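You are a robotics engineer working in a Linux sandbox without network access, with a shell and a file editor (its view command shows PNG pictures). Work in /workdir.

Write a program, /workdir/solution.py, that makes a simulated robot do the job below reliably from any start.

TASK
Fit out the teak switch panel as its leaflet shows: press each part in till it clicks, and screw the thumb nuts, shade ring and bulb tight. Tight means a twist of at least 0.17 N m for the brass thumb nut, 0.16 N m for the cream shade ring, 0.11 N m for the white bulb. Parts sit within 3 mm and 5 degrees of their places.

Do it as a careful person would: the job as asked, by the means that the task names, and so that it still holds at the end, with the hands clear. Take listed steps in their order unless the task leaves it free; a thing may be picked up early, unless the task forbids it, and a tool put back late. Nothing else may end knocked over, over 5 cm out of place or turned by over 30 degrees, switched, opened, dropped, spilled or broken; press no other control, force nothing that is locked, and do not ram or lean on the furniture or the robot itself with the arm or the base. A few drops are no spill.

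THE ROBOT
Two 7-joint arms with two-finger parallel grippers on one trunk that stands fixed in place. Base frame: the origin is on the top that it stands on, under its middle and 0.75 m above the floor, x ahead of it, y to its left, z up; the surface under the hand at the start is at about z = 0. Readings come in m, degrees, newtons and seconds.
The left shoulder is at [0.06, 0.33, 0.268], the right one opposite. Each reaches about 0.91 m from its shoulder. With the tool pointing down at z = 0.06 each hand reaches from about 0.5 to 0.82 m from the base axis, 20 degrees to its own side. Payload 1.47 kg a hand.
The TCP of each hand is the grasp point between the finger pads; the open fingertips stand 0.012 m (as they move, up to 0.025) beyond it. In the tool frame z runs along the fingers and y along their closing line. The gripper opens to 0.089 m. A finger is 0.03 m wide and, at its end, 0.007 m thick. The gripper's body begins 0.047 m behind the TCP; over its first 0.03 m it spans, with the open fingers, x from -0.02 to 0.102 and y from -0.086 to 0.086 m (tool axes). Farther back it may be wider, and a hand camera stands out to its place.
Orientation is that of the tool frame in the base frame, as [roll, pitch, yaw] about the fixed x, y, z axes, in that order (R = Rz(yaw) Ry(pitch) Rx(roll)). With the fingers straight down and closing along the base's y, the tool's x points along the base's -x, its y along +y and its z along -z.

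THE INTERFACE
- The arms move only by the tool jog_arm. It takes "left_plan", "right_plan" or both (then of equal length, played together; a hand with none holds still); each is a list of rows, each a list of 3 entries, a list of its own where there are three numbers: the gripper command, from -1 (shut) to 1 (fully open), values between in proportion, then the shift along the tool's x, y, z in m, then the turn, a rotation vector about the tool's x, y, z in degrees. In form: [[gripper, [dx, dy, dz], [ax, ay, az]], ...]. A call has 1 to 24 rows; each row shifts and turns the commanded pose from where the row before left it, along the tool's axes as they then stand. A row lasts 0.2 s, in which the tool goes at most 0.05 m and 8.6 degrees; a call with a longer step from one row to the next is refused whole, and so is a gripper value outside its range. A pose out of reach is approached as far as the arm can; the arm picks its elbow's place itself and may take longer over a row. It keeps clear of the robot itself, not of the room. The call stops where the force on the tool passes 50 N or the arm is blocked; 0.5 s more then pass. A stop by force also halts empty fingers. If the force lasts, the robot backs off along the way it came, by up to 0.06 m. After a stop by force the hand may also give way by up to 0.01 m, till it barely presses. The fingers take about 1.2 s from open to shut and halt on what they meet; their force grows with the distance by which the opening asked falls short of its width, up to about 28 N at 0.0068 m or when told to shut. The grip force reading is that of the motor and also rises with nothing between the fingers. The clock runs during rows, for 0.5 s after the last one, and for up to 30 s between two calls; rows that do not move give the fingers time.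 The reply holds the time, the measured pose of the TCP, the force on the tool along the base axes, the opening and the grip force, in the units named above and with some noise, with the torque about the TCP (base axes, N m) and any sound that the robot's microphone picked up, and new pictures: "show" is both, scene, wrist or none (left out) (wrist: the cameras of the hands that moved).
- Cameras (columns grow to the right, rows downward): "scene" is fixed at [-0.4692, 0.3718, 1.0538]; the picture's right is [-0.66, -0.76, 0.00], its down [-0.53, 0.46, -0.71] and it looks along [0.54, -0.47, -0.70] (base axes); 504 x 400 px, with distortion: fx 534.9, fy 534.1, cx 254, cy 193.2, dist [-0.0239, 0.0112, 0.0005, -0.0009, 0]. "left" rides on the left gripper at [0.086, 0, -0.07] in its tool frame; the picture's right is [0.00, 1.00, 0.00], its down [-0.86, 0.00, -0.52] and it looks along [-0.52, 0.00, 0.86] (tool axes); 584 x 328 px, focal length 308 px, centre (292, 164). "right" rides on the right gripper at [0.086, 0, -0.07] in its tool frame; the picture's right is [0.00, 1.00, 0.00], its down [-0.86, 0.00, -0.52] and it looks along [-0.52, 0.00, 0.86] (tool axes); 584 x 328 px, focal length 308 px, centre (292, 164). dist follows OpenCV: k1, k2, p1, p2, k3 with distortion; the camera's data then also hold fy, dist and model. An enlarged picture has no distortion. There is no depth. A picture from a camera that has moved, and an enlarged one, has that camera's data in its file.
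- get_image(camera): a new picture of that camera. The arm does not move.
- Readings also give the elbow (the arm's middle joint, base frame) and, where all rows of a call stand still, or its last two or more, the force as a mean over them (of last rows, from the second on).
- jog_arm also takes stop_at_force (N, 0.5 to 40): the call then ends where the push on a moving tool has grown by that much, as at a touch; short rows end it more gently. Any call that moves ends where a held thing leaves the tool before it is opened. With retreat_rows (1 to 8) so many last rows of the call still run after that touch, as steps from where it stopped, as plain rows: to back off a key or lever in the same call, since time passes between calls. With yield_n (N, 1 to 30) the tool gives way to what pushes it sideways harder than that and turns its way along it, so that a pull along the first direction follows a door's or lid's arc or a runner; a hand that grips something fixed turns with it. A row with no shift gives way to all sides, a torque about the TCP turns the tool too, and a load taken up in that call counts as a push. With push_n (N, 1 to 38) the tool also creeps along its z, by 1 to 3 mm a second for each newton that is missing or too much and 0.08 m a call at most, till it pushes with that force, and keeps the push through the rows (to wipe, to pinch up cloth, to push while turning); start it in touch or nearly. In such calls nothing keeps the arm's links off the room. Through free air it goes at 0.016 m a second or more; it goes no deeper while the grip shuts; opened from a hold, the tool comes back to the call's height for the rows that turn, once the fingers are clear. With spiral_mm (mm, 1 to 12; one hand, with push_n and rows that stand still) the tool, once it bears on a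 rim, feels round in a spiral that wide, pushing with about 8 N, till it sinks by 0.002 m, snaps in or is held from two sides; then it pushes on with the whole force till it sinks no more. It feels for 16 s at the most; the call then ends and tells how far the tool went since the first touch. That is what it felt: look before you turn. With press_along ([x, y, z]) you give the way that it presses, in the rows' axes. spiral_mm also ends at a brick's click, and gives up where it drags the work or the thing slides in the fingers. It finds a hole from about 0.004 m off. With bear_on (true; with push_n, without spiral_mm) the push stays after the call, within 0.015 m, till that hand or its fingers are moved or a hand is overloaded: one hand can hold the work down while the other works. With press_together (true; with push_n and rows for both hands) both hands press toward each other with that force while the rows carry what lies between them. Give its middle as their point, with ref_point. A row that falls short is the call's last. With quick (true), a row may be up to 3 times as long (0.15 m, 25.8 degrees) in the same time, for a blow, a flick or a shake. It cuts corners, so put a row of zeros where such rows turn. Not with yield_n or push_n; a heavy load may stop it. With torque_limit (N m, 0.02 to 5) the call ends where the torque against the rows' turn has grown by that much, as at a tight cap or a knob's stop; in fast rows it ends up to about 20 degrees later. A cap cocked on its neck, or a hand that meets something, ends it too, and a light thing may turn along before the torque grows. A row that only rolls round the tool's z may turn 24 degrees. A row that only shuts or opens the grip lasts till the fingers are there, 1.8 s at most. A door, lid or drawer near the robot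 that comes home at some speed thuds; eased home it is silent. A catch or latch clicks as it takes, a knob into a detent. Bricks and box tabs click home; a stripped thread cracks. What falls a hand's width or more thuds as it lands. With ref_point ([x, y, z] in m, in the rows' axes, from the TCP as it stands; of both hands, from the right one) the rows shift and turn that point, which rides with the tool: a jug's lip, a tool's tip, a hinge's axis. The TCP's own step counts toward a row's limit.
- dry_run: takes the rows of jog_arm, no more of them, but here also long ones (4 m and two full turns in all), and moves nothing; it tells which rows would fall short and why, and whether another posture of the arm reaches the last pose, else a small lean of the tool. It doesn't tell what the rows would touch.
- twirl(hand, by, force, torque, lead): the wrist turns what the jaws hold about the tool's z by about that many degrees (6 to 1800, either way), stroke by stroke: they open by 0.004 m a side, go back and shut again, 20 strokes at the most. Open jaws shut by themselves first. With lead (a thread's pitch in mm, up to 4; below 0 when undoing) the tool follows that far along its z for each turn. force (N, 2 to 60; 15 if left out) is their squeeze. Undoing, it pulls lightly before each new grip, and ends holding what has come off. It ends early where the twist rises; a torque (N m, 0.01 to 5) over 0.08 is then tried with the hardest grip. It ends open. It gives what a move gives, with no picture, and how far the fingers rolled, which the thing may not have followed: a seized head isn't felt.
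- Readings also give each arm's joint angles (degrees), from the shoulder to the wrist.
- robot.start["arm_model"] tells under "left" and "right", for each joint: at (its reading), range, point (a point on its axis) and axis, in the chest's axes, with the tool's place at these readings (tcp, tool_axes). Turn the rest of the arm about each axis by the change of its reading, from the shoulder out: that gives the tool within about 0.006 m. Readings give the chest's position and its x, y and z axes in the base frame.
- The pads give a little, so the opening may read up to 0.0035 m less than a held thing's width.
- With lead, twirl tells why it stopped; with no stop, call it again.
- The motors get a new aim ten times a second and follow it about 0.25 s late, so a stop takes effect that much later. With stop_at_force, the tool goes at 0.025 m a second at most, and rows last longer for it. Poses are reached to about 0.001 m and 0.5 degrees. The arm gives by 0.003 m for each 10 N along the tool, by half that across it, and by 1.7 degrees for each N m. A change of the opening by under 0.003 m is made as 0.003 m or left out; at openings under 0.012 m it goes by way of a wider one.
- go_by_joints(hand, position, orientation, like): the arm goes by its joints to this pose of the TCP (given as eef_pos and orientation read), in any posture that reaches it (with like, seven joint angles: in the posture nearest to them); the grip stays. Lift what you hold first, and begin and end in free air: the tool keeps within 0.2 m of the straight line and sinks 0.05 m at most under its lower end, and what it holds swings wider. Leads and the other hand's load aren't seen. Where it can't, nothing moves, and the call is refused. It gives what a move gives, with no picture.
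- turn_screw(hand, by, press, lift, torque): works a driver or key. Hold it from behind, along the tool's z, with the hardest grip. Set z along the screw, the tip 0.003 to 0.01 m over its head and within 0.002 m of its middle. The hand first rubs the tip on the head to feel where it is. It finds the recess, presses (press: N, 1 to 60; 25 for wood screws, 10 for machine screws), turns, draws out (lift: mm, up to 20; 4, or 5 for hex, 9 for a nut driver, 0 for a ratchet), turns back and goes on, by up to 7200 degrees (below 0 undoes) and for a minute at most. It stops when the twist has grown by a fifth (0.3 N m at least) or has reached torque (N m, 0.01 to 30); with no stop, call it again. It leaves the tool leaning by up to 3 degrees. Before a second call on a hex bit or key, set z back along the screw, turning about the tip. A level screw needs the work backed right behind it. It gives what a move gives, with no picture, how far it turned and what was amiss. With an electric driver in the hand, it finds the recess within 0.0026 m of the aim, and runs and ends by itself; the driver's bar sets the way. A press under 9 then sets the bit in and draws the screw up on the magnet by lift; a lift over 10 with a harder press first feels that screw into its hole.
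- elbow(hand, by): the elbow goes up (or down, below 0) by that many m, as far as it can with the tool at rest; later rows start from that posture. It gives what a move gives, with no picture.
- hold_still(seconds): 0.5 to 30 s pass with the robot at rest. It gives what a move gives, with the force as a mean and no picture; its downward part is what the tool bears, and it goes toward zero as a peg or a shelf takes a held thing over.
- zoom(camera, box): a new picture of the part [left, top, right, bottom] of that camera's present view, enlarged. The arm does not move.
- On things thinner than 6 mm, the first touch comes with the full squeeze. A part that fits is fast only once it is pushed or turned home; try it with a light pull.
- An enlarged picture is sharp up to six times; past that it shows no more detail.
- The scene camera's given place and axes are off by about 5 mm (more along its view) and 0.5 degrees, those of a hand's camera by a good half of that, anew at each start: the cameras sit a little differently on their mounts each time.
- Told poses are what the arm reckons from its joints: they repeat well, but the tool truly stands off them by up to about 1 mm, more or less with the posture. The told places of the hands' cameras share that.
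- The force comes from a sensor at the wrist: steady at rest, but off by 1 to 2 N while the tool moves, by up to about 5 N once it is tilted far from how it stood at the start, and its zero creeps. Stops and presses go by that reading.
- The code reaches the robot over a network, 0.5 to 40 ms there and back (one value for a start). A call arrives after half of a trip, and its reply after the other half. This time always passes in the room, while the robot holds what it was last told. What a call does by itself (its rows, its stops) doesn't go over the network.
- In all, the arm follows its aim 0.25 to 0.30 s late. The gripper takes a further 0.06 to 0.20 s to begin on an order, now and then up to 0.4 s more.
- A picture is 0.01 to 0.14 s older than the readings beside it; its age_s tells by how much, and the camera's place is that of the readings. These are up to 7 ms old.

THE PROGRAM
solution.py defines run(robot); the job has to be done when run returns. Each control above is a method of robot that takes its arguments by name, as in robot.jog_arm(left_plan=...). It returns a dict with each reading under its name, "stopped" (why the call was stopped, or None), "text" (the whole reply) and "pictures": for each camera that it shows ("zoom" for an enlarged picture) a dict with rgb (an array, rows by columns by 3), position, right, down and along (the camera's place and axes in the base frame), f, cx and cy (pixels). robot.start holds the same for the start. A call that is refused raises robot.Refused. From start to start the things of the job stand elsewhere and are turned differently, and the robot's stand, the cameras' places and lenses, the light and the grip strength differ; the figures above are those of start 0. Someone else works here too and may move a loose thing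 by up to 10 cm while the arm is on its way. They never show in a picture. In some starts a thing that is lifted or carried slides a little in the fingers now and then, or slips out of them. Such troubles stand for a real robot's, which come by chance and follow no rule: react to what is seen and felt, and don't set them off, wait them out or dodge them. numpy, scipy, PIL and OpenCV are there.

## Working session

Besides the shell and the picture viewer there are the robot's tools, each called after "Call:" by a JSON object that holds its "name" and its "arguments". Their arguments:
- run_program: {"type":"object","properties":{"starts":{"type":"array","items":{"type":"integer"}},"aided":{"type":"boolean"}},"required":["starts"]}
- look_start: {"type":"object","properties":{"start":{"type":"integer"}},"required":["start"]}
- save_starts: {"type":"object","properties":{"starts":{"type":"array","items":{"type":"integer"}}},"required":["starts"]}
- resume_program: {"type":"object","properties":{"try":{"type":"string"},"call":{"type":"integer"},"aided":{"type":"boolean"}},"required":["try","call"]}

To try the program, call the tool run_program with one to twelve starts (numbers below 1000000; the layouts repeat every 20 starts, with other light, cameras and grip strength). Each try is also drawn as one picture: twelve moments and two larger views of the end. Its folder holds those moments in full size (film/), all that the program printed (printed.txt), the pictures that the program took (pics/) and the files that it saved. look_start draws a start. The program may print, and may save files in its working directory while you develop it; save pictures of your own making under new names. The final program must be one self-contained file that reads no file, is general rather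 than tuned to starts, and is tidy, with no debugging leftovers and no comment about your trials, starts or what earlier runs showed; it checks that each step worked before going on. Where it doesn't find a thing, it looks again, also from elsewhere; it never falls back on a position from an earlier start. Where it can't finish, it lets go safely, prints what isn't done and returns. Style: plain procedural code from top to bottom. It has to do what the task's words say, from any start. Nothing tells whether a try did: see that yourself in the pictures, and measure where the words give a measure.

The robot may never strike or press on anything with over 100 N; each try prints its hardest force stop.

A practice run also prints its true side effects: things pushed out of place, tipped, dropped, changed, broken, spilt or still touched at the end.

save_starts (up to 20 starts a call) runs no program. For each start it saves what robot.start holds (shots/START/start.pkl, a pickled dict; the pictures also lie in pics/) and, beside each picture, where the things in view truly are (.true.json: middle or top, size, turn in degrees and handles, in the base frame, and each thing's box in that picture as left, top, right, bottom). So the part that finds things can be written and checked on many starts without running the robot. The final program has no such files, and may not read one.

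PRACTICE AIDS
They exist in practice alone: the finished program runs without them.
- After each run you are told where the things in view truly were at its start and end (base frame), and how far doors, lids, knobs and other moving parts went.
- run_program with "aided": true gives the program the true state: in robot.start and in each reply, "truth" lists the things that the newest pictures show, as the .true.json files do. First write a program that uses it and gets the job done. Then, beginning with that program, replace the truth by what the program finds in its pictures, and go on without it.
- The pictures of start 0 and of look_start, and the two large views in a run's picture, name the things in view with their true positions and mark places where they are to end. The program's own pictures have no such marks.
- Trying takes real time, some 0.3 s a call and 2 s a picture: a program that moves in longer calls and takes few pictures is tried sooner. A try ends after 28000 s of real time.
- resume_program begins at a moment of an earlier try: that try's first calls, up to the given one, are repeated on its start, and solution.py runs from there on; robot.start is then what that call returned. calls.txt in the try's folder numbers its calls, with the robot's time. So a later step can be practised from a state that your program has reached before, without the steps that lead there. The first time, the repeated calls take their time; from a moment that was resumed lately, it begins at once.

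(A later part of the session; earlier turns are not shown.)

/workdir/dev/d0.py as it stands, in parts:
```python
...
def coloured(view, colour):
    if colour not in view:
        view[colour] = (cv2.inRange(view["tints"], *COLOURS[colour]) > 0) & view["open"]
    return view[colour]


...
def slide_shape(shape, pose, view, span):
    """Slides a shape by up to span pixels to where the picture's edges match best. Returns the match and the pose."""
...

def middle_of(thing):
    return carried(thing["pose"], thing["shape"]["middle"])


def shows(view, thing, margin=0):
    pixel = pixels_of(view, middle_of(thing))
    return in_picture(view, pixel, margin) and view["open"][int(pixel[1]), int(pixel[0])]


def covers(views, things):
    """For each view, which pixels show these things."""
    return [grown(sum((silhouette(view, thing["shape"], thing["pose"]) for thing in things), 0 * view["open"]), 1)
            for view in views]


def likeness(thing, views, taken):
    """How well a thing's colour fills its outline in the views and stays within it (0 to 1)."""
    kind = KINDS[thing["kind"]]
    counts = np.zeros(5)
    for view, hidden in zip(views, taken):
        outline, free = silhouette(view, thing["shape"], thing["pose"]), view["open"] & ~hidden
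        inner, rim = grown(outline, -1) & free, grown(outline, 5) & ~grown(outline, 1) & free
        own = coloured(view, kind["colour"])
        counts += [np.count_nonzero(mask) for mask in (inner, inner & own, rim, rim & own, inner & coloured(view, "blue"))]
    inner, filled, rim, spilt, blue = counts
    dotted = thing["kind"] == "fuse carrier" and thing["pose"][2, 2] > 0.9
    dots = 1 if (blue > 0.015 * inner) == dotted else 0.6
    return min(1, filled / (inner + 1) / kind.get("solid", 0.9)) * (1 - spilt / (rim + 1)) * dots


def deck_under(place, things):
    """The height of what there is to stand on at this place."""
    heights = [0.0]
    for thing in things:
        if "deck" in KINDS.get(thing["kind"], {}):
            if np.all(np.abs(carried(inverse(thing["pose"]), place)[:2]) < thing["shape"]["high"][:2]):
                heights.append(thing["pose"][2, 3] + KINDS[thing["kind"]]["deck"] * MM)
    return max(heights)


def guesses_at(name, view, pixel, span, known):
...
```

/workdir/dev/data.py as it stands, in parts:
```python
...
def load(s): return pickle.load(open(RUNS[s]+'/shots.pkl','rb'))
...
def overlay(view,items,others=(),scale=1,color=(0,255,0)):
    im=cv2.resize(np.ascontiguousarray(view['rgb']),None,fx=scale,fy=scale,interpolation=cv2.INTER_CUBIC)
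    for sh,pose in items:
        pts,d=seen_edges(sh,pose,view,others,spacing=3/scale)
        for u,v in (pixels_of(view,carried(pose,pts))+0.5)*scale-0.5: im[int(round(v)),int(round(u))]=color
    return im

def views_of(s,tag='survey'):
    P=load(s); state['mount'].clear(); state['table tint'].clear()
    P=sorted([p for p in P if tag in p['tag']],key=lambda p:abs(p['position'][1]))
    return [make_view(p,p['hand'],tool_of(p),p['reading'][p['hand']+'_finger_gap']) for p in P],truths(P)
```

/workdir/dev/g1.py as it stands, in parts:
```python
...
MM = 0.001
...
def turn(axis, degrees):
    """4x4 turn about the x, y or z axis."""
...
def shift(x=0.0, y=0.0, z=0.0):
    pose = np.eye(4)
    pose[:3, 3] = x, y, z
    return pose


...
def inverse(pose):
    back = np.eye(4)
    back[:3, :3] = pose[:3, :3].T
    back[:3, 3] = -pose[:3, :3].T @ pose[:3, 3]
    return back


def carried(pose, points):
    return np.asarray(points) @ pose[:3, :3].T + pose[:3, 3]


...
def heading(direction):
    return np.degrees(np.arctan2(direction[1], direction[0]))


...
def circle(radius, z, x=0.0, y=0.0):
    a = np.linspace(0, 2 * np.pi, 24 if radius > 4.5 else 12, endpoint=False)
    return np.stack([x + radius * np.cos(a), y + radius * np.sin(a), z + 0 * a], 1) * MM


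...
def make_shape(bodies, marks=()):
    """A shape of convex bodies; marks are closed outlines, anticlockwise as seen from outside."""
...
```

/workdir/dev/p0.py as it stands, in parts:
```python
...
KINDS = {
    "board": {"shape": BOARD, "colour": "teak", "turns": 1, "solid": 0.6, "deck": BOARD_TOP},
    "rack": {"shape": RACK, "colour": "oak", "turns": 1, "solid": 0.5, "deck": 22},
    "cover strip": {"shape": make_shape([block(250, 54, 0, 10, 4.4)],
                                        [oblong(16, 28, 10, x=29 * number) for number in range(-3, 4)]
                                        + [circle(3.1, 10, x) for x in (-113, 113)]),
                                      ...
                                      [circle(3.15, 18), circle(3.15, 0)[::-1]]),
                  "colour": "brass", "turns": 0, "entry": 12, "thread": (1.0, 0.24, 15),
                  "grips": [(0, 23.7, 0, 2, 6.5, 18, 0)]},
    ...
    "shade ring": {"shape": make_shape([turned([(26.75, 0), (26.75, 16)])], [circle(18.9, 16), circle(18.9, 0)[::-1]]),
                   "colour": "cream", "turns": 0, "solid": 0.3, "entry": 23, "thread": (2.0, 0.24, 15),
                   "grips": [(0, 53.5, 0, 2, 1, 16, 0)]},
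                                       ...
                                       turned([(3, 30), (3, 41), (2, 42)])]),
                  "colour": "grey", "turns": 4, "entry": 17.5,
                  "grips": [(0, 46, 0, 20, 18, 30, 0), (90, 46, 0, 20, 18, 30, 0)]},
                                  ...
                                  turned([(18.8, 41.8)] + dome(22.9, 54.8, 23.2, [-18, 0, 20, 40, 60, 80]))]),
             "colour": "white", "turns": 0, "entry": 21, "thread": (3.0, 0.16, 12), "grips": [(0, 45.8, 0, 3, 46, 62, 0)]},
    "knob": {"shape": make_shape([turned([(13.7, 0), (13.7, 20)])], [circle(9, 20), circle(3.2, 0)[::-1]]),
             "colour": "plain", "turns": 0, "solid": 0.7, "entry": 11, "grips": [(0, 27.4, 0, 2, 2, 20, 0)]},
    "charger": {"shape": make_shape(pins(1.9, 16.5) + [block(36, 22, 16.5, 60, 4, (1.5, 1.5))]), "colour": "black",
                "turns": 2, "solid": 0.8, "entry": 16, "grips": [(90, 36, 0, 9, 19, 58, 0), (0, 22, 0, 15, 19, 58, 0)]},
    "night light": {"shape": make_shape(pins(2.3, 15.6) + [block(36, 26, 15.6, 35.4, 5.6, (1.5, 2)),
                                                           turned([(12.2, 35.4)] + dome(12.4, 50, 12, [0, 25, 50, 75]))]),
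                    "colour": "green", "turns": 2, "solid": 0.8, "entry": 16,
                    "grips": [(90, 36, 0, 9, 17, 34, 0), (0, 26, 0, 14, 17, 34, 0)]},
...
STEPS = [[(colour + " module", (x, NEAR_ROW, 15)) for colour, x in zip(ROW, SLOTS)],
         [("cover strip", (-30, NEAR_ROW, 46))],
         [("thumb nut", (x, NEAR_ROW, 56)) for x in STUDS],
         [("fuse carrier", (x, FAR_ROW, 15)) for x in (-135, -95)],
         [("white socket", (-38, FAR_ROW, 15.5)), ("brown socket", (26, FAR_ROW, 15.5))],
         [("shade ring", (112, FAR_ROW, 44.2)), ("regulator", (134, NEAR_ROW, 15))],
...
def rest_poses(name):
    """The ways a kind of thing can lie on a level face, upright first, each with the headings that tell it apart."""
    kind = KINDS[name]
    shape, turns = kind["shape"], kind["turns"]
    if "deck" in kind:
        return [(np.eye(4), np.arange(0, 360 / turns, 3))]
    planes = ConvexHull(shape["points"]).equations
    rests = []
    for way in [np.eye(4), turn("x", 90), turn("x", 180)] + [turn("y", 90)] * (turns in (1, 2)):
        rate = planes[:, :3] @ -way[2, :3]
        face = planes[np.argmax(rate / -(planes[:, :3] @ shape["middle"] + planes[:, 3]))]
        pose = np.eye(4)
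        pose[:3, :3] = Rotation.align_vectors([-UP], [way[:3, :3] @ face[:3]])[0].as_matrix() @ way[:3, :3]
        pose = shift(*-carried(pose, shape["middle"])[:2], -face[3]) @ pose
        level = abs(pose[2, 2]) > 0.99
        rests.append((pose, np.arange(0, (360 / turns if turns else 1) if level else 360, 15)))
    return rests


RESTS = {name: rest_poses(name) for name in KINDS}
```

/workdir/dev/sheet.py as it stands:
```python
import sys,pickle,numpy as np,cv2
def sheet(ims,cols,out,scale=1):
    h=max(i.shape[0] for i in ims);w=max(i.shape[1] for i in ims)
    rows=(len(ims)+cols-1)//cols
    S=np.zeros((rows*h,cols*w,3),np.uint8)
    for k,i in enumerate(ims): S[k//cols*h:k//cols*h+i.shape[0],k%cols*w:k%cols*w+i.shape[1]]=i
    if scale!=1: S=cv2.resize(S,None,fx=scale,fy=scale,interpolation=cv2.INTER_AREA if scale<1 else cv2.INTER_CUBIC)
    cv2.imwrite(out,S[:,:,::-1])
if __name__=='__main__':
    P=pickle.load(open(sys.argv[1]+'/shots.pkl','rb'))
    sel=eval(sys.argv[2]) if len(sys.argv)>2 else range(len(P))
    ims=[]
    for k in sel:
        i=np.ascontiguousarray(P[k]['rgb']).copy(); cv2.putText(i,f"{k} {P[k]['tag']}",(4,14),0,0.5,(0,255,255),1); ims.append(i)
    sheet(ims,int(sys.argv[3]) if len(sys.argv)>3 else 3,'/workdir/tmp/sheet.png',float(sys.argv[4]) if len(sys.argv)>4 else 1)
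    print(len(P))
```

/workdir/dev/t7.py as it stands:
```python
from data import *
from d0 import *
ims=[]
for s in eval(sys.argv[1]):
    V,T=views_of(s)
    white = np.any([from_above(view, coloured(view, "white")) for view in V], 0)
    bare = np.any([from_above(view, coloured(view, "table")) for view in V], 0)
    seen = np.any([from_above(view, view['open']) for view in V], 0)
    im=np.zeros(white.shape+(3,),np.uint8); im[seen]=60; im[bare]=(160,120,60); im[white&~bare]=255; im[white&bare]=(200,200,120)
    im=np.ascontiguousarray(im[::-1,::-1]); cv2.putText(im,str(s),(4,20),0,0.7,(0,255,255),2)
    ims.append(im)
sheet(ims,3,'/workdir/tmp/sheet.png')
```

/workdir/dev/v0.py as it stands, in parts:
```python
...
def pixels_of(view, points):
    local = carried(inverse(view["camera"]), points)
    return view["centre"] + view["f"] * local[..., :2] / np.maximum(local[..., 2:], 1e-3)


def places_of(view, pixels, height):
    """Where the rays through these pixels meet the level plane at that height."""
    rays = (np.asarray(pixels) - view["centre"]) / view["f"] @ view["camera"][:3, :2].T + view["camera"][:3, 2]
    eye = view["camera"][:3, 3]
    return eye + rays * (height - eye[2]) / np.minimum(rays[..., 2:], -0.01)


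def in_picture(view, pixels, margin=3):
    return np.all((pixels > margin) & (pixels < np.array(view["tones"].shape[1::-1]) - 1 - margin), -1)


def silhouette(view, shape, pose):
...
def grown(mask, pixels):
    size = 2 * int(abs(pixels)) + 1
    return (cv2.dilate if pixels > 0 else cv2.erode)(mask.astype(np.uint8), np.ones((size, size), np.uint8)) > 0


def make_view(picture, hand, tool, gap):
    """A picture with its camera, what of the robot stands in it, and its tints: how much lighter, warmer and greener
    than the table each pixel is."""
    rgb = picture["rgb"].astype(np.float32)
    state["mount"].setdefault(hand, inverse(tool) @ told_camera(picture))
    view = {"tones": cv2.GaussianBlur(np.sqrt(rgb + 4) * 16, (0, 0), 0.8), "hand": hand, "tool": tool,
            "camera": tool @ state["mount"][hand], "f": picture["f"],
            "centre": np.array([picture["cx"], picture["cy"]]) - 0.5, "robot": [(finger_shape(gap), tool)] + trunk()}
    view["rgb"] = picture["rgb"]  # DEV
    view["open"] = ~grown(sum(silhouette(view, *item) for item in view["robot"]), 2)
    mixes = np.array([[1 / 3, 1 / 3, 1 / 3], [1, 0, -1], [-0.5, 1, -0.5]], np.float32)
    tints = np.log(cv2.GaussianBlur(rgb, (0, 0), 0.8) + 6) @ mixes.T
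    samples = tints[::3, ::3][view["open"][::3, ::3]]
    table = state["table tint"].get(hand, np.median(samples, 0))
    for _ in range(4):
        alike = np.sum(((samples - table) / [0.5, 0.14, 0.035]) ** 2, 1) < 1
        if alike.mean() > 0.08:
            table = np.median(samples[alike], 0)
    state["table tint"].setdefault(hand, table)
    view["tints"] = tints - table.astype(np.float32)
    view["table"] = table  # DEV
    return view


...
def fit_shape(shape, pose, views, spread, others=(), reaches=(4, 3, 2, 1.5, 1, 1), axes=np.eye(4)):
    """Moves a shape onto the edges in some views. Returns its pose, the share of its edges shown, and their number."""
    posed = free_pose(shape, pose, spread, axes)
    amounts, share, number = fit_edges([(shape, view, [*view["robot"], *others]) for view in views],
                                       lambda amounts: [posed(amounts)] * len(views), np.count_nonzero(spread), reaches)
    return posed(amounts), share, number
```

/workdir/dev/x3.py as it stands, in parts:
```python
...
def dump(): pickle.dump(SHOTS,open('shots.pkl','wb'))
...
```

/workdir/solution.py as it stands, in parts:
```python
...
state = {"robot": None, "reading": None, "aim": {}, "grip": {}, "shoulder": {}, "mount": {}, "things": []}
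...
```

View /workdir/tmp/sheet.png

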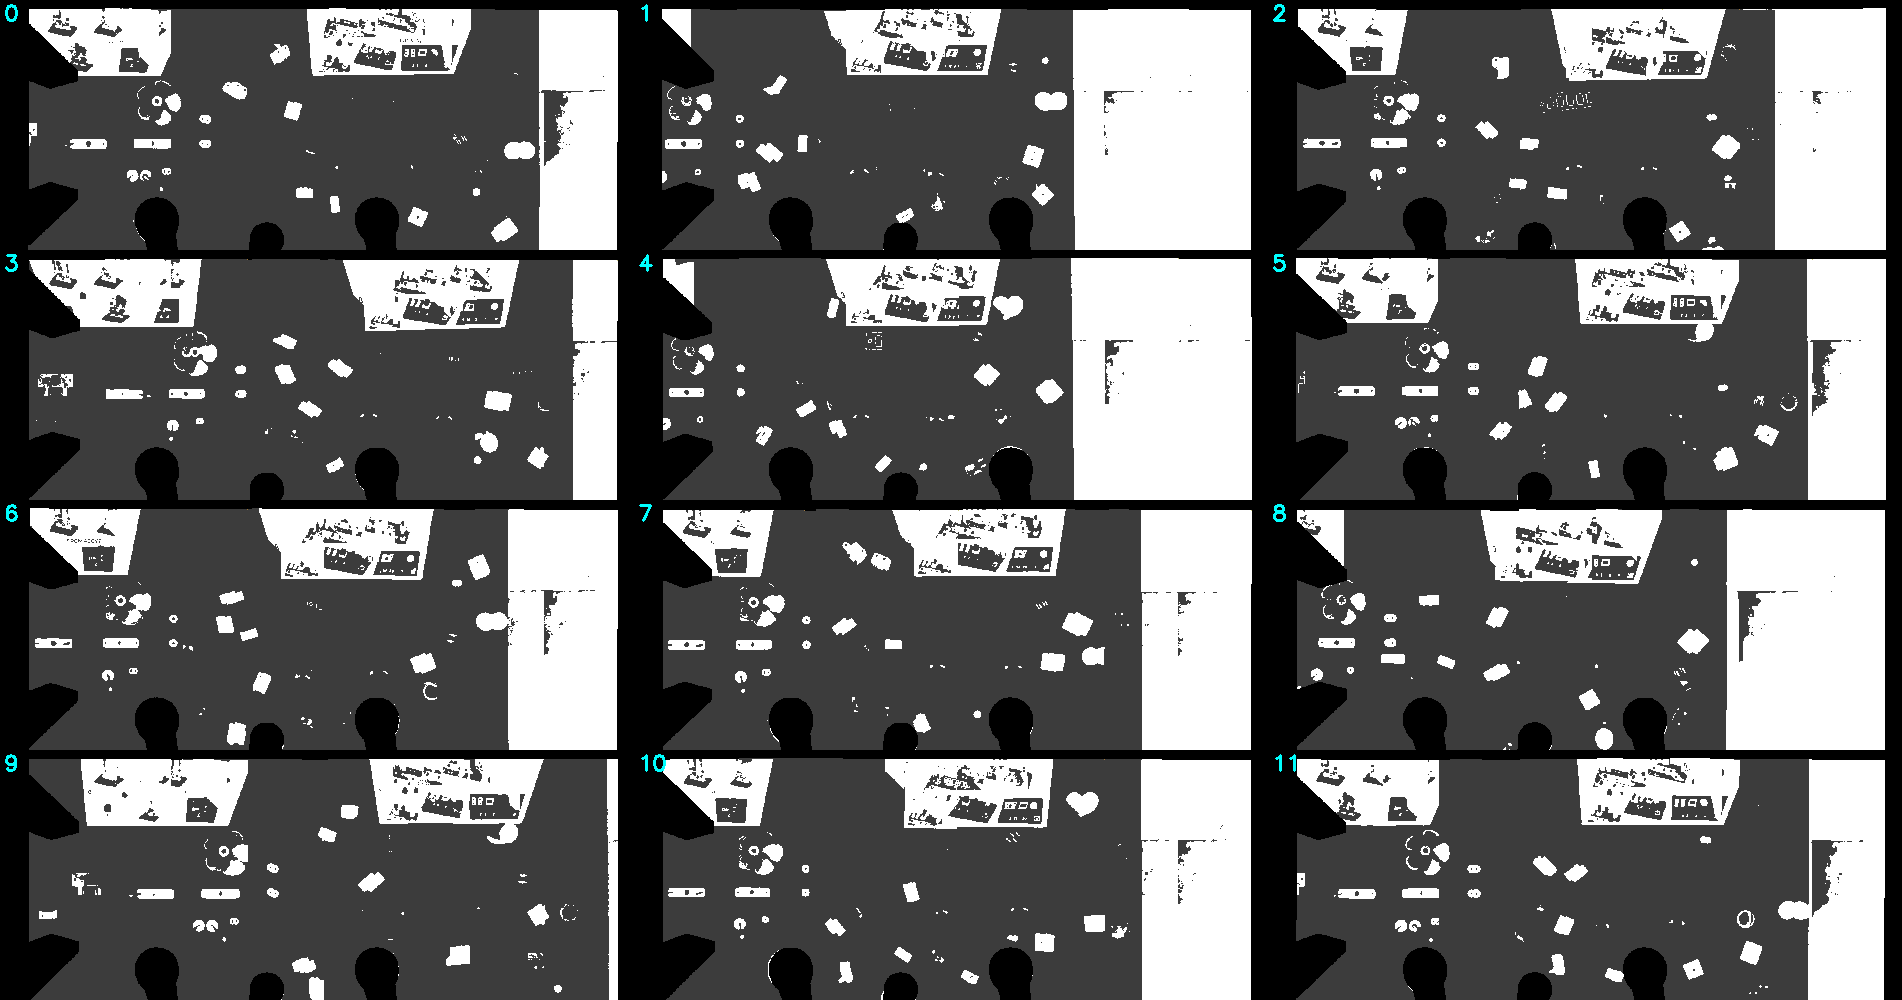

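```bash
cd /workdir/dev; sed -i 's/view\["table"\] = table  # DEV/view["tt"] = table  # DEV/' v0.py; OMP_NUM_THREADS=1 python3 t7.py 'range(8,20)'
```

```text
(no output)
```

View /workdir/tmp/sheet.png

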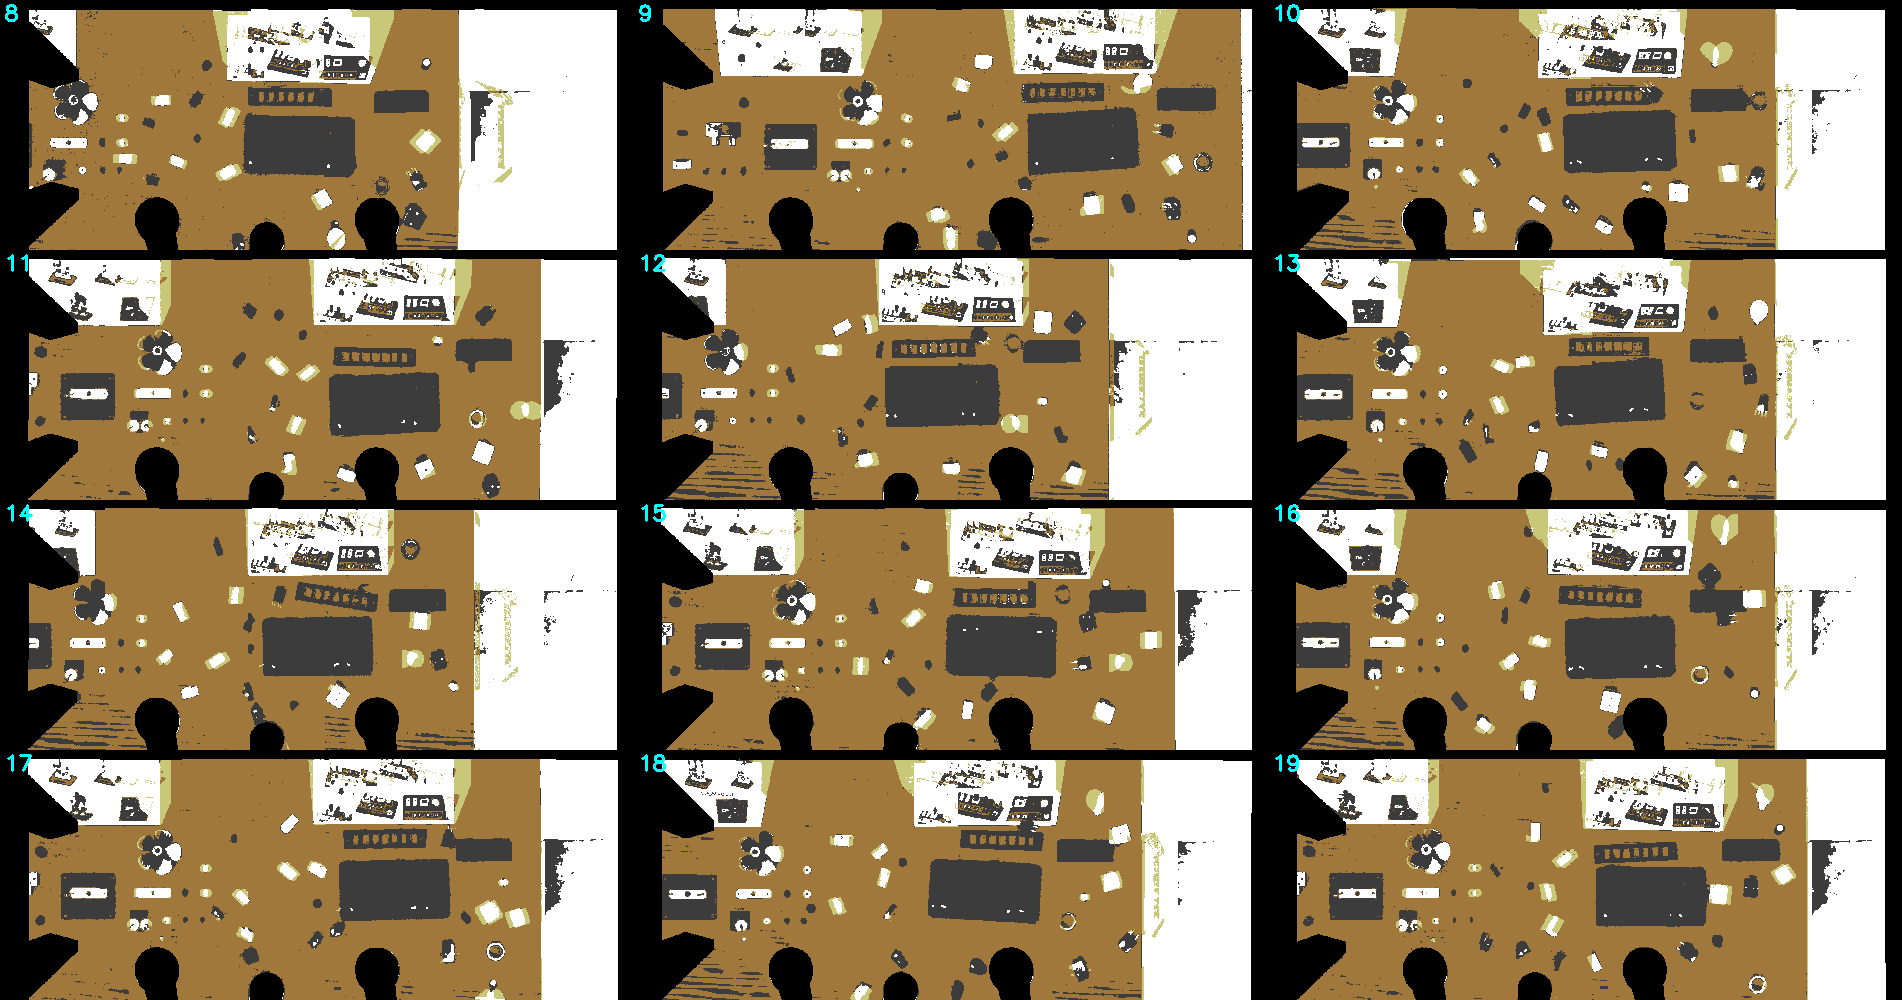

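```bash
cd /workdir/dev; cp d0.py d0_old.py; python3 - <<'E'
s=open('d0.py').read()
i=s.index('def middle_of')
head=s[:i]
body='''def middle_of(thing):
    return carried(thing["pose"], thing["shape"]["middle"])


def scale_at(view, place):
    """Pixels to a metre at this place."""
    return view["f"] / max(carried(inverse(view["camera"]), place)[2], 0.01)


def shows(view, thing, margin=0):
    pixel = pixels_of(view, middle_of(thing))
    return in_picture(view, pixel, margin) and view["open"][int(pixel[1]), int(pixel[0])]


def covered(view, things, margin):
    """Which pixels show the robot or these things; of a thing to stand on, only its holes and what rises from it."""
    mask = np.zeros(view["open"].shape, np.uint8)
    for thing in things:
        shape = thing["shape"]
        if "deck" in KINDS.get(thing["kind"], {}):
            mask |= silhouette(view, shape, thing["pose"]) & coloured(view, KINDS[thing["kind"]]["colour"])
            shape = {"bodies": shape["bodies"][1:] + [{"points": outline} for outline in shape["marks"]]}
        mask |= silhouette(view, shape, thing["pose"])
    return grown(mask, margin) | ~view["open"]


def likeness(thing, views, taken):
    """How well a thing's colour fills its outline in the views and stays within it (0 to 1)."""
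    kind = KINDS[thing["kind"]]
    counts = np.zeros(5)
    for view, hidden in zip(views, taken):
        outline = silhouette(view, thing["shape"], thing["pose"])
        left, top, width, height = cv2.boundingRect(outline)
        box = np.s_[max(top - 6, 0):top + height + 6, max(left - 6, 0):left + width + 6]
        outline, free, own = outline[box], ~hidden[box], coloured(view, kind["colour"])[box]
        inner, rim = grown(outline, -1) & free, grown(outline, 5) & ~grown(outline, 1) & free
        counts += [np.count_nonzero(mask) for mask in
                   (inner, inner & own, rim, rim & own, inner & coloured(view, "blue")[box])]
    inner, filled, rim, spilt, blue = counts
    dotted = thing["kind"] == "fuse carrier" and thing["pose"][2, 2] > 0.9
    dots = 1 if (blue > 0.015 * inner) == dotted else 0.6
    return min(1, filled / (inner + 1) / kind.get("solid", 0.9)) * (1 - spilt / (rim + 1)) * dots


def deck_under(place):
    """The height of what there is to stand on at this place."""
    heights = [0.0]
    for thing in state["things"]:
        if "deck" in KINDS.get(thing["kind"], {}):
            if np.all(np.abs(carried(inverse(thing["pose"]), place)[:2]) < thing["shape"]["high"][:2]):
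                heights.append(thing["pose"][2, 3] + KINDS[thing["kind"]]["deck"] * MM)
    return max(heights)


def guesses_at(name, view, pixel, span):
    """The best matching poses of a kind of thing near a pixel, a few for each way it can lie."""
    shape = KINDS[name]["shape"]
    found = []
    for rest, headings in RESTS[name]:
        height = carried(rest, shape["middle"])[2]
        deck = 0 if "deck" in KINDS[name] else deck_under(places_of(view, pixel, height + 0.01))
        spot = shift(*places_of(view, pixel, height + deck)[:2], deck)
        slid = sorted((slide_shape(shape, spot @ turn("z", angle) @ rest, view, span) for angle in headings),
                      key=lambda guess: -guess[0])
        found += slid[:2 if found else 4]
    best = max(match for match, _ in found)
    return [pose for match, pose in found if match > max(0.25, 0.75 * best)]


def rated(name, pose, views, taken, reaches=(3, 2, 1.5, 1)):
    """A thing of this kind fitted to the views from this pose on, with how sure that is."""
    kind = KINDS[name]
    thing = {"kind": name, "shape": kind["shape"], "pose": pose}
    thing["pose"], share, _ = fit_shape(kind["shape"], pose, views, (6, 6, 0, 0, 0, 8), reaches=reaches)
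    thing["share"] = share  # DEV
    usual = abs(pose[2, 2] - RESTS[name][0][0][2, 2]) < 0.3 and abs(pose[2, 0]) < 0.5
    thing["sure"] = share * likeness(thing, views, taken) * (1 if usual else 0.85)
    return thing


def blurred(mask, pixels):
    size = 2 * int(1.2 * pixels) + 1
    return cv2.blur(cv2.blur(mask.astype(np.float32), (size, size)), (size, size))


def summit(heights):
    """The pixel with the greatest value, and that value."""
    _, most, _, pixel = cv2.minMaxLoc(heights)
    return np.array(pixel, float), most


def disc(view, pixel, radius):
    return cv2.circle(np.zeros(view["open"].shape, np.uint8), (int(pixel[0]), int(pixel[1])), int(radius), 1, -1) > 0


def find_flat(name, views):
    """The board, the rack or the strip, from views that look straight down; None if it isn't there."""
    kind = KINDS[name]
    found = []
    for view in views:
        own = [other for other in views if other["hand"] == view["hand"]]
        radius = kind["shape"]["radius"] * view["f"] / view["camera"][2, 3]
        mass = blurred(coloured(view, kind["colour"]), 0.45 * radius)
        for _ in range(2):
            pixel, most = summit(mass)
            mass[disc(view, pixel, 1.2 * radius)] = 0
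            pixel = np.clip(pixel, view["centre"] - [150, 20], view["centre"] + [150, 20])
            for pose in guesses_at(name, view, pixel, 150)[:2] if most > 0.3 * kind["solid"] else []:
                found.append(rated(name, pose, own, [~other["open"] for other in own]))
    best = max(found, key=lambda thing: thing["sure"], default=None)
    return best if best and best["sure"] > 0.35 else None


def identify(pixel, views, taken):
    """What part lies round a pixel of the first view, with the other likely guesses; None if it is like no part."""
    view = views[0]
    scale = scale_at(view, places_of(view, pixel, 0.02))
    guesses = []
    for name in PARTS:
        kind = KINDS[name]
        radius = kind["shape"]["radius"] * scale
        mass = blurred(coloured(view, kind["colour"]) & ~taken[0], 0.45 * radius)
        peak, most = summit(mass * disc(view, pixel, 0.8 * radius))
        for pose in guesses_at(name, view, peak, int(0.7 * radius) + 2) if most > 0.3 * kind.get("solid", 1) else []:
            guess = rated(name, pose, views, taken)
            if silhouette(view, kind["shape"], guess["pose"])[disc(view, pixel, 3)].any():
                guesses.append(guess)
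    guesses.sort(key=lambda guess: -guess["sure"])
    if not guesses or guesses[0]["sure"] < 0.25:
        return None
    return dict(guesses[0], guesses=[guess for guess in guesses if guess["sure"] > 0.6 * guesses[0]["sure"]])


def find_parts(views, zone):
    """Adds to the known things the parts that these views from above show in a zone of the table's cells."""
    taken = [covered(view, state["things"], 3) for view in views]
    left, merits = [], []
    for view, hidden in zip(views, taken):
        rows, columns = np.indices(hidden.shape)
        places = places_of(view, np.dstack([columns, rows]), 0.0)
        cells = (places[..., 1::-1] - CELLS[0, 0, 1::-1]) / CELL
        inside = cv2.remap(zone.astype(np.uint8), cells.astype(np.float32), None, cv2.INTER_NEAREST) > 0
        left.append(np.any([coloured(view, KINDS[name]["colour"]) for name in PARTS], 0) & inside & ~hidden)
        room = cv2.distanceTransform(np.pad(view["open"], 1).astype(np.uint8), cv2.DIST_L2, 3)[1:-1, 1:-1]
        steep = view["camera"][2, 3] / np.linalg.norm(places - view["camera"][:3, 3], axis=2)
        merits.append((np.minimum(room + 10, 45) * steep).astype(np.float32))
    for _ in range(60):
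        masses = [blurred(mask, 0.005 * view["f"] / view["camera"][2, 3]) for view, mask in zip(views, left)]
        peaks = [summit(np.where(mass > 0.5, mass * merit, 0)) for mass, merit in zip(masses, merits)]
        first = int(np.argmax([most for _, most in peaks]))
        pixel, most = peaks[first]
        if most == 0:
            break
        place = places_of(views[first], pixel, 0.015)
        own = [first] + [k for k, view in enumerate(views) if k != first and view["hand"] == views[first]["hand"]
                         and in_picture(view, pixels_of(view, place))]
        thing = identify(pixel, [views[k] for k in own], [taken[k] for k in own])
        log("SPOT", place, thing and (thing["kind"], round(thing["sure"], 2)))  # DEV
        state["things"] += [thing] if thing else []
        for k, view in enumerate(views):
            left[k] &= ~disc(view, pixels_of(view, place), 0.012 * scale_at(view, place))
            if thing:
                outline = silhouette(view, thing["shape"], thing["pose"])
                left[k] &= ~grown(outline, 4)
                taken[k] |= grown(outline, 1)


# ---------------------------------------------------------------- a map of the table

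CELL = 0.003
CELLS = np.stack(np.meshgrid(np.arange(-0.03, 0.66, CELL), np.arange(-1.1, 0.8, CELL), [0.0], indexing="ij"), -1)[:, :, 0]


def from_above(view, mask):
    """A mask of a view, laid on the cells of the table's plane."""
    return cv2.remap(mask.astype(np.uint8), pixels_of(view, CELLS).astype(np.float32), None, cv2.INTER_NEAREST) > 0


def seen_as(colour, views):
    return np.any([from_above(view, coloured(view, colour)) for view in views], 0)


def patches(mask, least):
    """The cell places of each connected patch of at least that area (m2)."""
    _, labels = cv2.connectedComponents(mask.astype(np.uint8))
    return [CELLS[labels == k] for k in np.flatnonzero(np.bincount(labels.ravel()) * CELL ** 2 > least) if k > 0]


def clutter(points):
    return {"kind": "clutter", "shape": make_shape([points]), "pose": np.eye(4)}


def table_top(bare):
    """The cells that belong to the table: it ends to the right where no more wood is seen."""
    wooden = np.convolve(bare.mean(0) > 0.2, np.ones(25), "same") > 24.5
    return np.broadcast_to(np.arange(len(wooden)) >= wooden.argmax() - 12, bare.shape)


def find_stands(sheets):
    """The leaflets on their sloping stands: wide white patches that rise from the far side of the table."""
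    stands = []
    for places in patches(grown(grown(sheets & (CELLS[..., 0] > 0.35), 2), -2), 0.006):
        rows, counts = np.unique(places[:, 0], return_counts=True)
        front = rows[np.argmax(counts > 0.5 * np.percentile(counts, 70))] - CELL
        low, high = places[places[:, 0] > front + 0.12, 1].min(initial=9), places[places[:, 0] > front + 0.12, 1].max(initial=-9)
        if high - low > 0.03:
            stands.append(clutter(np.array([[front + x, y, z] for y in (low, high)
                                            for x, z in ((0, 0), (0, 0.01), (0.145, 0.26), (0.25, 0))])))
    return stands
'''
open('d0.py','w').write(head+body)
s=open('p0.py').read()
s=s.replace('''    rests = []
    for way in [np.eye(4), turn("x", 90), turn("x", 180)] + [turn("y", 90)] * (turns in (1, 2)):
''','''    ways = {"foot": np.eye(4), "side": turn("x", 90), "head": turn("x", 180), "flank": turn("y", 90)}
    rests = []
    for way in [ways[word] for word in kind.get("rests", "foot flank side head").split()]:
''').replace('upright first','the usual one first').replace("if level else 360, 15)","if level else 360, 12)")
s=s.replace('"colour": "brass", "turns": 0,','"colour": "brass", "turns": 0, "rests": "foot side head",')
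s=s.replace('"colour": "cream", "turns": 0,','"colour": "cream", "turns": 0, "rests": "foot side",')
s=s.replace('"colour": "grey", "turns": 4,','"colour": "grey", "turns": 4, "rests": "foot side head",')
s=s.replace('"colour": "white", "turns": 0,','"colour": "white", "turns": 0, "rests": "foot side",')
s=s.replace('"colour": "plain", "turns": 0,','"colour": "plain", "turns": 0, "rests": "foot side head",')
s=s.replace('"turns": 2, "solid": 0.8, "entry": 16, "grips": [(90, 36, 0, 9, 19','"turns": 2, "rests": "side flank head foot", "solid": 0.8, "entry": 16, "grips": [(90, 36, 0, 9, 19')
s=s.replace('"colour": "green", "turns": 2,','"colour": "green", "turns": 2, "rests": "foot side flank",')
s=s.replace('RESTS = {name','PARTS = [name for name in KINDS if "deck" not in KINDS[name]]\nRESTS = {name')
open('p0.py','w').write(s)
E
cat >> g1.py <<'E'


def log(*a): pass  # DEV
E
cat > t6.py <<'E'
from data import *
from d0 import *
import time,collections
for s in eval(sys.argv[1]):
    V,T=views_of(s); t0=time.time()
    f=f'/workdir/tmp/flat{s}.pkl'
    if not os.path.exists(f): pickle.dump([find_flat(n,V) for n in ('board','rack','cover strip')],open(f,'wb'))
    K=pickle.load(open(f,'rb')); t0=time.time()
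    bare=seen_as('table',V); top=table_top(bare)
    S=find_stands(seen_as('white',V)&~bare&top)
    B=dict(K[0],kind='clutter')
    state['things']=[B]+K[1:]+S
    find_parts(V,top&(np.abs(CELLS[...,1]-K[0]['pose'][1,3])<0.65))
    F=state['things'][3+len(S):]
    pickle.dump((K,S,F,bare,top),open(f'/workdir/tmp/found{s}.pkl','wb'))
    out=[f"== {s} {time.time()-t0:.0f}s edge {CELLS[top][:,1].min()-K[0]['pose'][1,3]:.3f} "+str([(x['shape']['low'][0].round(3).item(),(x['shape']['high']-x['shape']['low'])[1].round(3).item()) for x in S])]
    need=collections.Counter(n for st in STEPS for n,_ in st); need['cover strip']=0
    for th in sorted(F,key=lambda t:-t['sure']):
        m=middle_of(th); tt=min(T,key=lambda t:np.linalg.norm(m-t['centre'])); d=np.linalg.norm(m-tt['centre'])
        need[th['kind']]-=1; r=[g for g in th['guesses'] if g['kind']!=th['kind'] or abs(g['pose'][2,2]-th['pose'][2,2])>0.3]; r=r[0] if r else None; tilt=np.degrees(np.arccos(th['pose'][2,2]))
        bad=d<0.02 and (tt['kind']!=th['kind'] or abs(tilt-tt['tilt'])>25 or d>0.008 or (KINDS[th['kind']]['turns'] and tilt<5 and abs((heading(th['pose'][:3,0])-tt['yaw']+45)%90-45)>6))
        if (bad and need[th['kind']]>=0) or need[th['kind']]<0 and th['sure']>0.4 or (need[th['kind']]>=0 and (th['sure']<0.42 or r and r['sure']>0.93*th['sure'] or (d>0.02 and tilt>5 and th['kind']!='charger'))):
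            out.append(f"  {'extra' if need[th['kind']]<0 else 'BAD' if bad else 'weak'} {th['kind']} {m[0]:.2f} {m[1]-K[0]['pose'][1,3]:.2f} t{tilt:.0f} {th['sure']:.2f}"+(f" / {r['kind'][:9]} {r['pose'][2,2]:.0f} {r['sure']:.2f}" if r else '')+(f" [{tt['kind'][:14]} {tt['tilt']} {d*1000:.0f}]" if d<0.02 else ''))
    if +need: out.append('   MISSING '+str(dict(+need)))
    print('\n'.join(out),flush=True)
E
export OMP_NUM_THREADS=1; (python3 t6.py '[0,1,2]' > /tmp/a.txt 2>&1 & python3 t6.py '[3,4,8]' > /tmp/b.txt 2>&1; wait); cat /tmp/a.txt /tmp/b.txt | cut -c1-150 | head -70
```

```text
== 0 17s edge -0.471 [(0.492, 0.429), (0.489, 0.39)]
  extra fuse carrier 0.29 0.66 t180 0.55 / white mod -1 0.46
  extra knob 0.29 0.53 t0 0.51 / knob -0 0.47
  extra knob 0.36 0.53 t0 0.48 / knob -0 0.43
  weak thumb nut 0.21 0.54 t180 0.28 / thumb nut 1 0.25
   MISSING {'brown module': 1, 'thumb nut': 1}
== 1 26s edge -0.508 [(0.492, 0.432)]
  extra knob 0.36 0.50 t0 0.64 / knob -0 0.60
  extra knob 0.29 0.50 t0 0.57 / knob -0 0.57
  extra white module 0.29 0.63 t0 0.56 / fuse carr -1 0.49
  extra knob 0.21 0.62 t90 0.43 / knob 1 0.35
== 2 36s edge -0.479 [(0.48, 0.45), (0.492, 0.294)]
  extra knob 0.37 0.53 t0 0.63 / knob -1 0.58
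  extra knob 0.29 0.53 t0 0.58 / knob -0 0.52
  extra white module 0.29 0.67 t180 0.43 / fuse carr -1 0.42
   MISSING {'shade ring': 1}
== 3 23s edge -0.470 [(0.48, 0.42), (0.486, 0.492)]
  extra knob 0.36 0.53 t0 0.53 / knob -1 0.47
  extra white module 0.29 0.66 t180 0.50 / fuse carr -1 0.50
  extra knob 0.29 0.53 t0 0.49 / knob -0 0.44
== 4 32s edge -0.505 [(0.489, 0.435)]
  extra knob 0.36 0.50 t0 0.60 / knob -0 0.58
  extra knob 0.29 0.50 t0 0.59 / knob -0 0.56
  weak white module 0.29 0.63 t0 0.58 / fuse carr -1 0.55
  weak bell module 0.34 0.33 t0 0.56 / charger 1 0.55 [bell module 0 2]
  extra white module 0.19 0.21 t0 0.50 / white mod -1 0.39 [white module 0 5]
== 8 24s edge -0.484 [(0.471, 0.429)]
  BAD regulator 0.13 -0.07 t0 0.61 / bulb 1 0.46 [regulator 0 12]
  extra knob 0.36 0.53 t0 0.53 / knob -0 0.47
  extra knob 0.29 0.53 t0 0.51 / knob -0 0.48
  extra fuse carrier 0.29 0.66 t180 0.48 / knob -1 0.43
   MISSING {'night light': 1}
```

```bash
cd /workdir/dev; cat > t7.py <<'E'
from data import *
from d0 import *
ims=[]
for s,x,y in eval(sys.argv[1]):
    V,T=views_of(s); K,S,F,bare,top=pickle.load(open(f'/workdir/tmp/found{s}.pkl','rb'))
    if isinstance(x,str):
        tt=[t for t in T if t['kind']==x]
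        if len(tt)<=y: print('no truth',s,x); continue
        p=np.array(tt[y]['centre']); print(s,x,p,tt[y]['tilt'])
    else: p=np.array([x,y+K[0]['pose'][1,3],0.015])
    for v in sorted(V,key=lambda v:np.linalg.norm(v['camera'][:2,3]-p[:2]))[:2]:
        u=pixels_of(v,p)
        a=cv2.getRectSubPix(overlay(v,[(t['shape'],t['pose']) for t in F+K+S],scale=3),(300,300),tuple((u*3).tolist()))
        c=np.zeros(v['rgb'].shape,np.uint8)
        for n,col in dict(table=(150,110,60),teak=(200,90,0),oak=(200,200,0),plain=(60,60,60),white=(255,255,255),cream=(230,230,150),brown=(110,0,60),red=(255,0,0),brass=(255,200,0),green=(0,200,0),blue=(0,0,255)).items(): c[coloured(v,n)]=col
        c=cv2.getRectSubPix(cv2.resize(c,None,fx=3,fy=3,interpolation=0),(300,300),tuple((u*3).tolist()))
        ims+=[a,c]
sheet(ims,4,'/workdir/tmp/sheet.png')
E
OMP_NUM_THREADS=1 python3 t7.py '[(0,.34,.196),(0,.178,.47),(0,.172,.315),(2,"shade ring",0),(8,"night light",0),(8,"regulator",0)]'
```

```text
no truth 2 shade ring
8 night light [ 0.413 -0.161  0.041] 0
8 regulator [ 0.138 -0.162  0.021] 0
```

View /workdir/tmp/sheet.png

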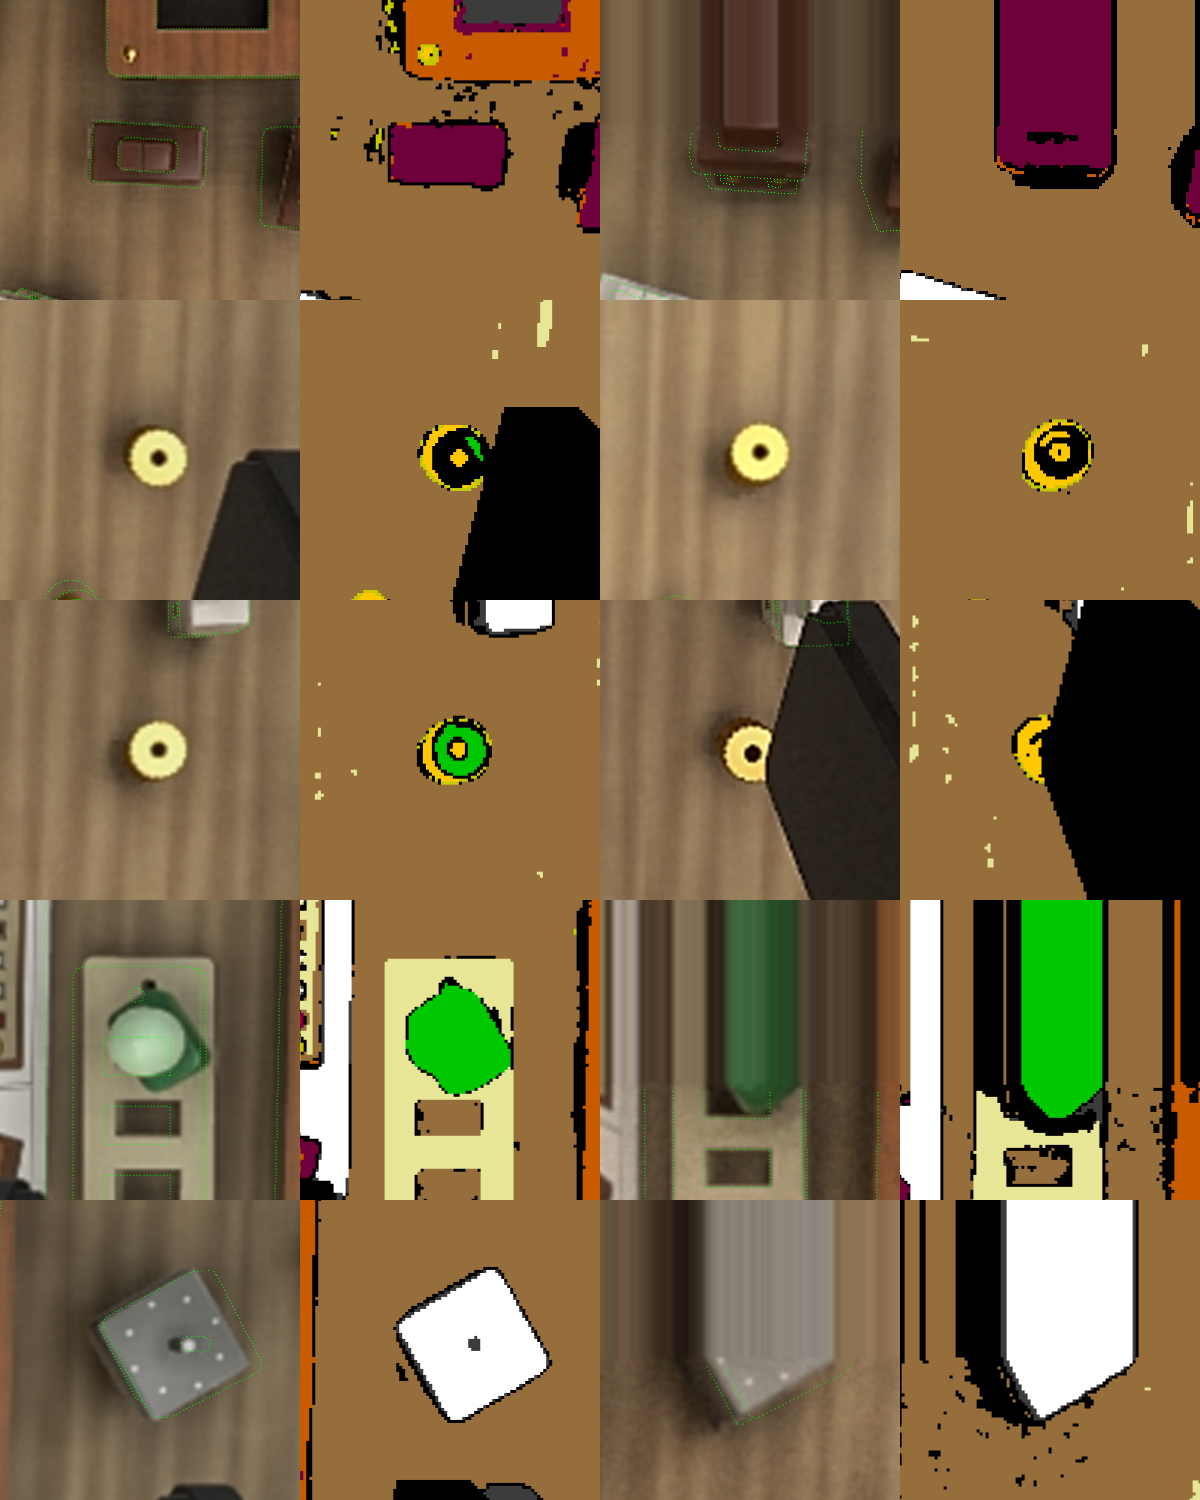

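```bash
cd /workdir/dev; cat > t8.py <<'E'
from data import *
from d0 import *
for s,x,y in eval(sys.argv[1]):
    K,S,F,bare,top=pickle.load(open(f'/workdir/tmp/found{s}.pkl','rb'))
    th=min(F,key=lambda t:np.linalg.norm(middle_of(t)[:2]-[x,y+K[0]['pose'][1,3]]))
    print(s,[(g['kind'],middle_of(g).round(3).tolist(),g['pose'][2,2].round(),round(heading(g['pose'][:3,0])),round(g['sure'],2).item(),round(g['share'],2).item()) for g in th['guesses']][:5])
E
OMP_NUM_THREADS=1 python3 t8.py '[(0,.271,.205),(8,.13,-.07)]'
cat > t9.py <<'E'
from data import *
from d0 import *
import d0
d0.log=lambda *a:print(*a)
s=int(sys.argv[1]); x,y=eval(sys.argv[2])
V,T=views_of(s);K,S,F,bare,top=pickle.load(open(f'/workdir/tmp/found{s}.pkl','rb'))
state['things']=[dict(K[0],kind='clutter')]+K[1:]+S
y+=K[0]['pose'][1,3]
old=d0.identify
def ident(pixel,views,taken):
    print('  views',[(v['hand'][0],v['camera'][1,3].round(2).item()) for v in views],pixel); r=old(pixel,views,taken)
    if r: print('  ',[(g['kind'],middle_of(g).round(3).tolist(),g['pose'][2,2].round().item(),round(heading(g['pose'][:3,0])),round(g['sure'],2).item(),round(g['share'],2).item()) for g in r['guesses']][:4])
    return r
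d0.identify=ident
find_parts(V,top&(np.hypot(CELLS[...,0]-x,CELLS[...,1]-y)<0.04))
E
OMP_NUM_THREADS=1 python3 t9.py 0 .271,.205;OMP_NUM_THREADS=1 python3 t9.py 8 .13,-.07
```

```text
0 [('brown socket', [0.276, -0.142, 0.025], np.float64(0.0), 178, 0.3, 0.49), ('brown module', [0.273, -0.141, 0.012], np.float64(0.0), 0, 0.27, 0.47), ('brown module', [0.28, -0.144, 0.022], np.float64(1.0), 156, 0.27, 0.52), ('brown module', [0.282, -0.144, 0.022], np.float64(1.0), 169, 0.24, 0.55), ('brown module', [0.273, -0.14, 0.012], np.float64(0.0), 0, 0.23, 0.42)]
8 [('regulator', [0.127, -0.165, 0.021], np.float64(1.0), 28, 0.61, 0.61), ('regulator', [0.133, -0.164, 0.021], np.float64(1.0), 34, 0.6, 0.6), ('bulb', [0.141, -0.166, 0.039], np.float64(1.0), 0, 0.46, 0.51), ('regulator', [0.131, -0.165, 0.021], np.float64(1.0), 13, 0.46, 0.49), ('white socket', [0.131, -0.161, 0.015], np.float64(1.0), 120, 0.46, 0.51)]
  views [('r', -0.17)] [325. 177.]
   [('brown socket', [0.276, -0.142, 0.025], 0.0, 178, 0.3, 0.49), ('brown module', [0.273, -0.141, 0.012], 0.0, 0, 0.27, 0.47), ('brown module', [0.28, -0.144, 0.022], 1.0, 156, 0.27, 0.52), ('brown module', [0.282, -0.144, 0.022], 1.0, 169, 0.24, 0.55)]
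SPOT [ 0.268 -0.153  0.015] ('brown socket', np.float64(0.3))
  views [('r', -0.17)] [425. 164.]
   [('regulator', [0.127, -0.165, 0.021], 1.0, 28, 0.61, 0.61), ('regulator', [0.133, -0.164, 0.021], 1.0, 34, 0.6, 0.6), ('bulb', [0.141, -0.166, 0.039], 1.0, 0, 0.46, 0.51), ('regulator', [0.131, -0.165, 0.021], 1.0, 13, 0.46, 0.49)]
SPOT [ 0.143 -0.169  0.015] ('regulator', np.float64(0.61))
```

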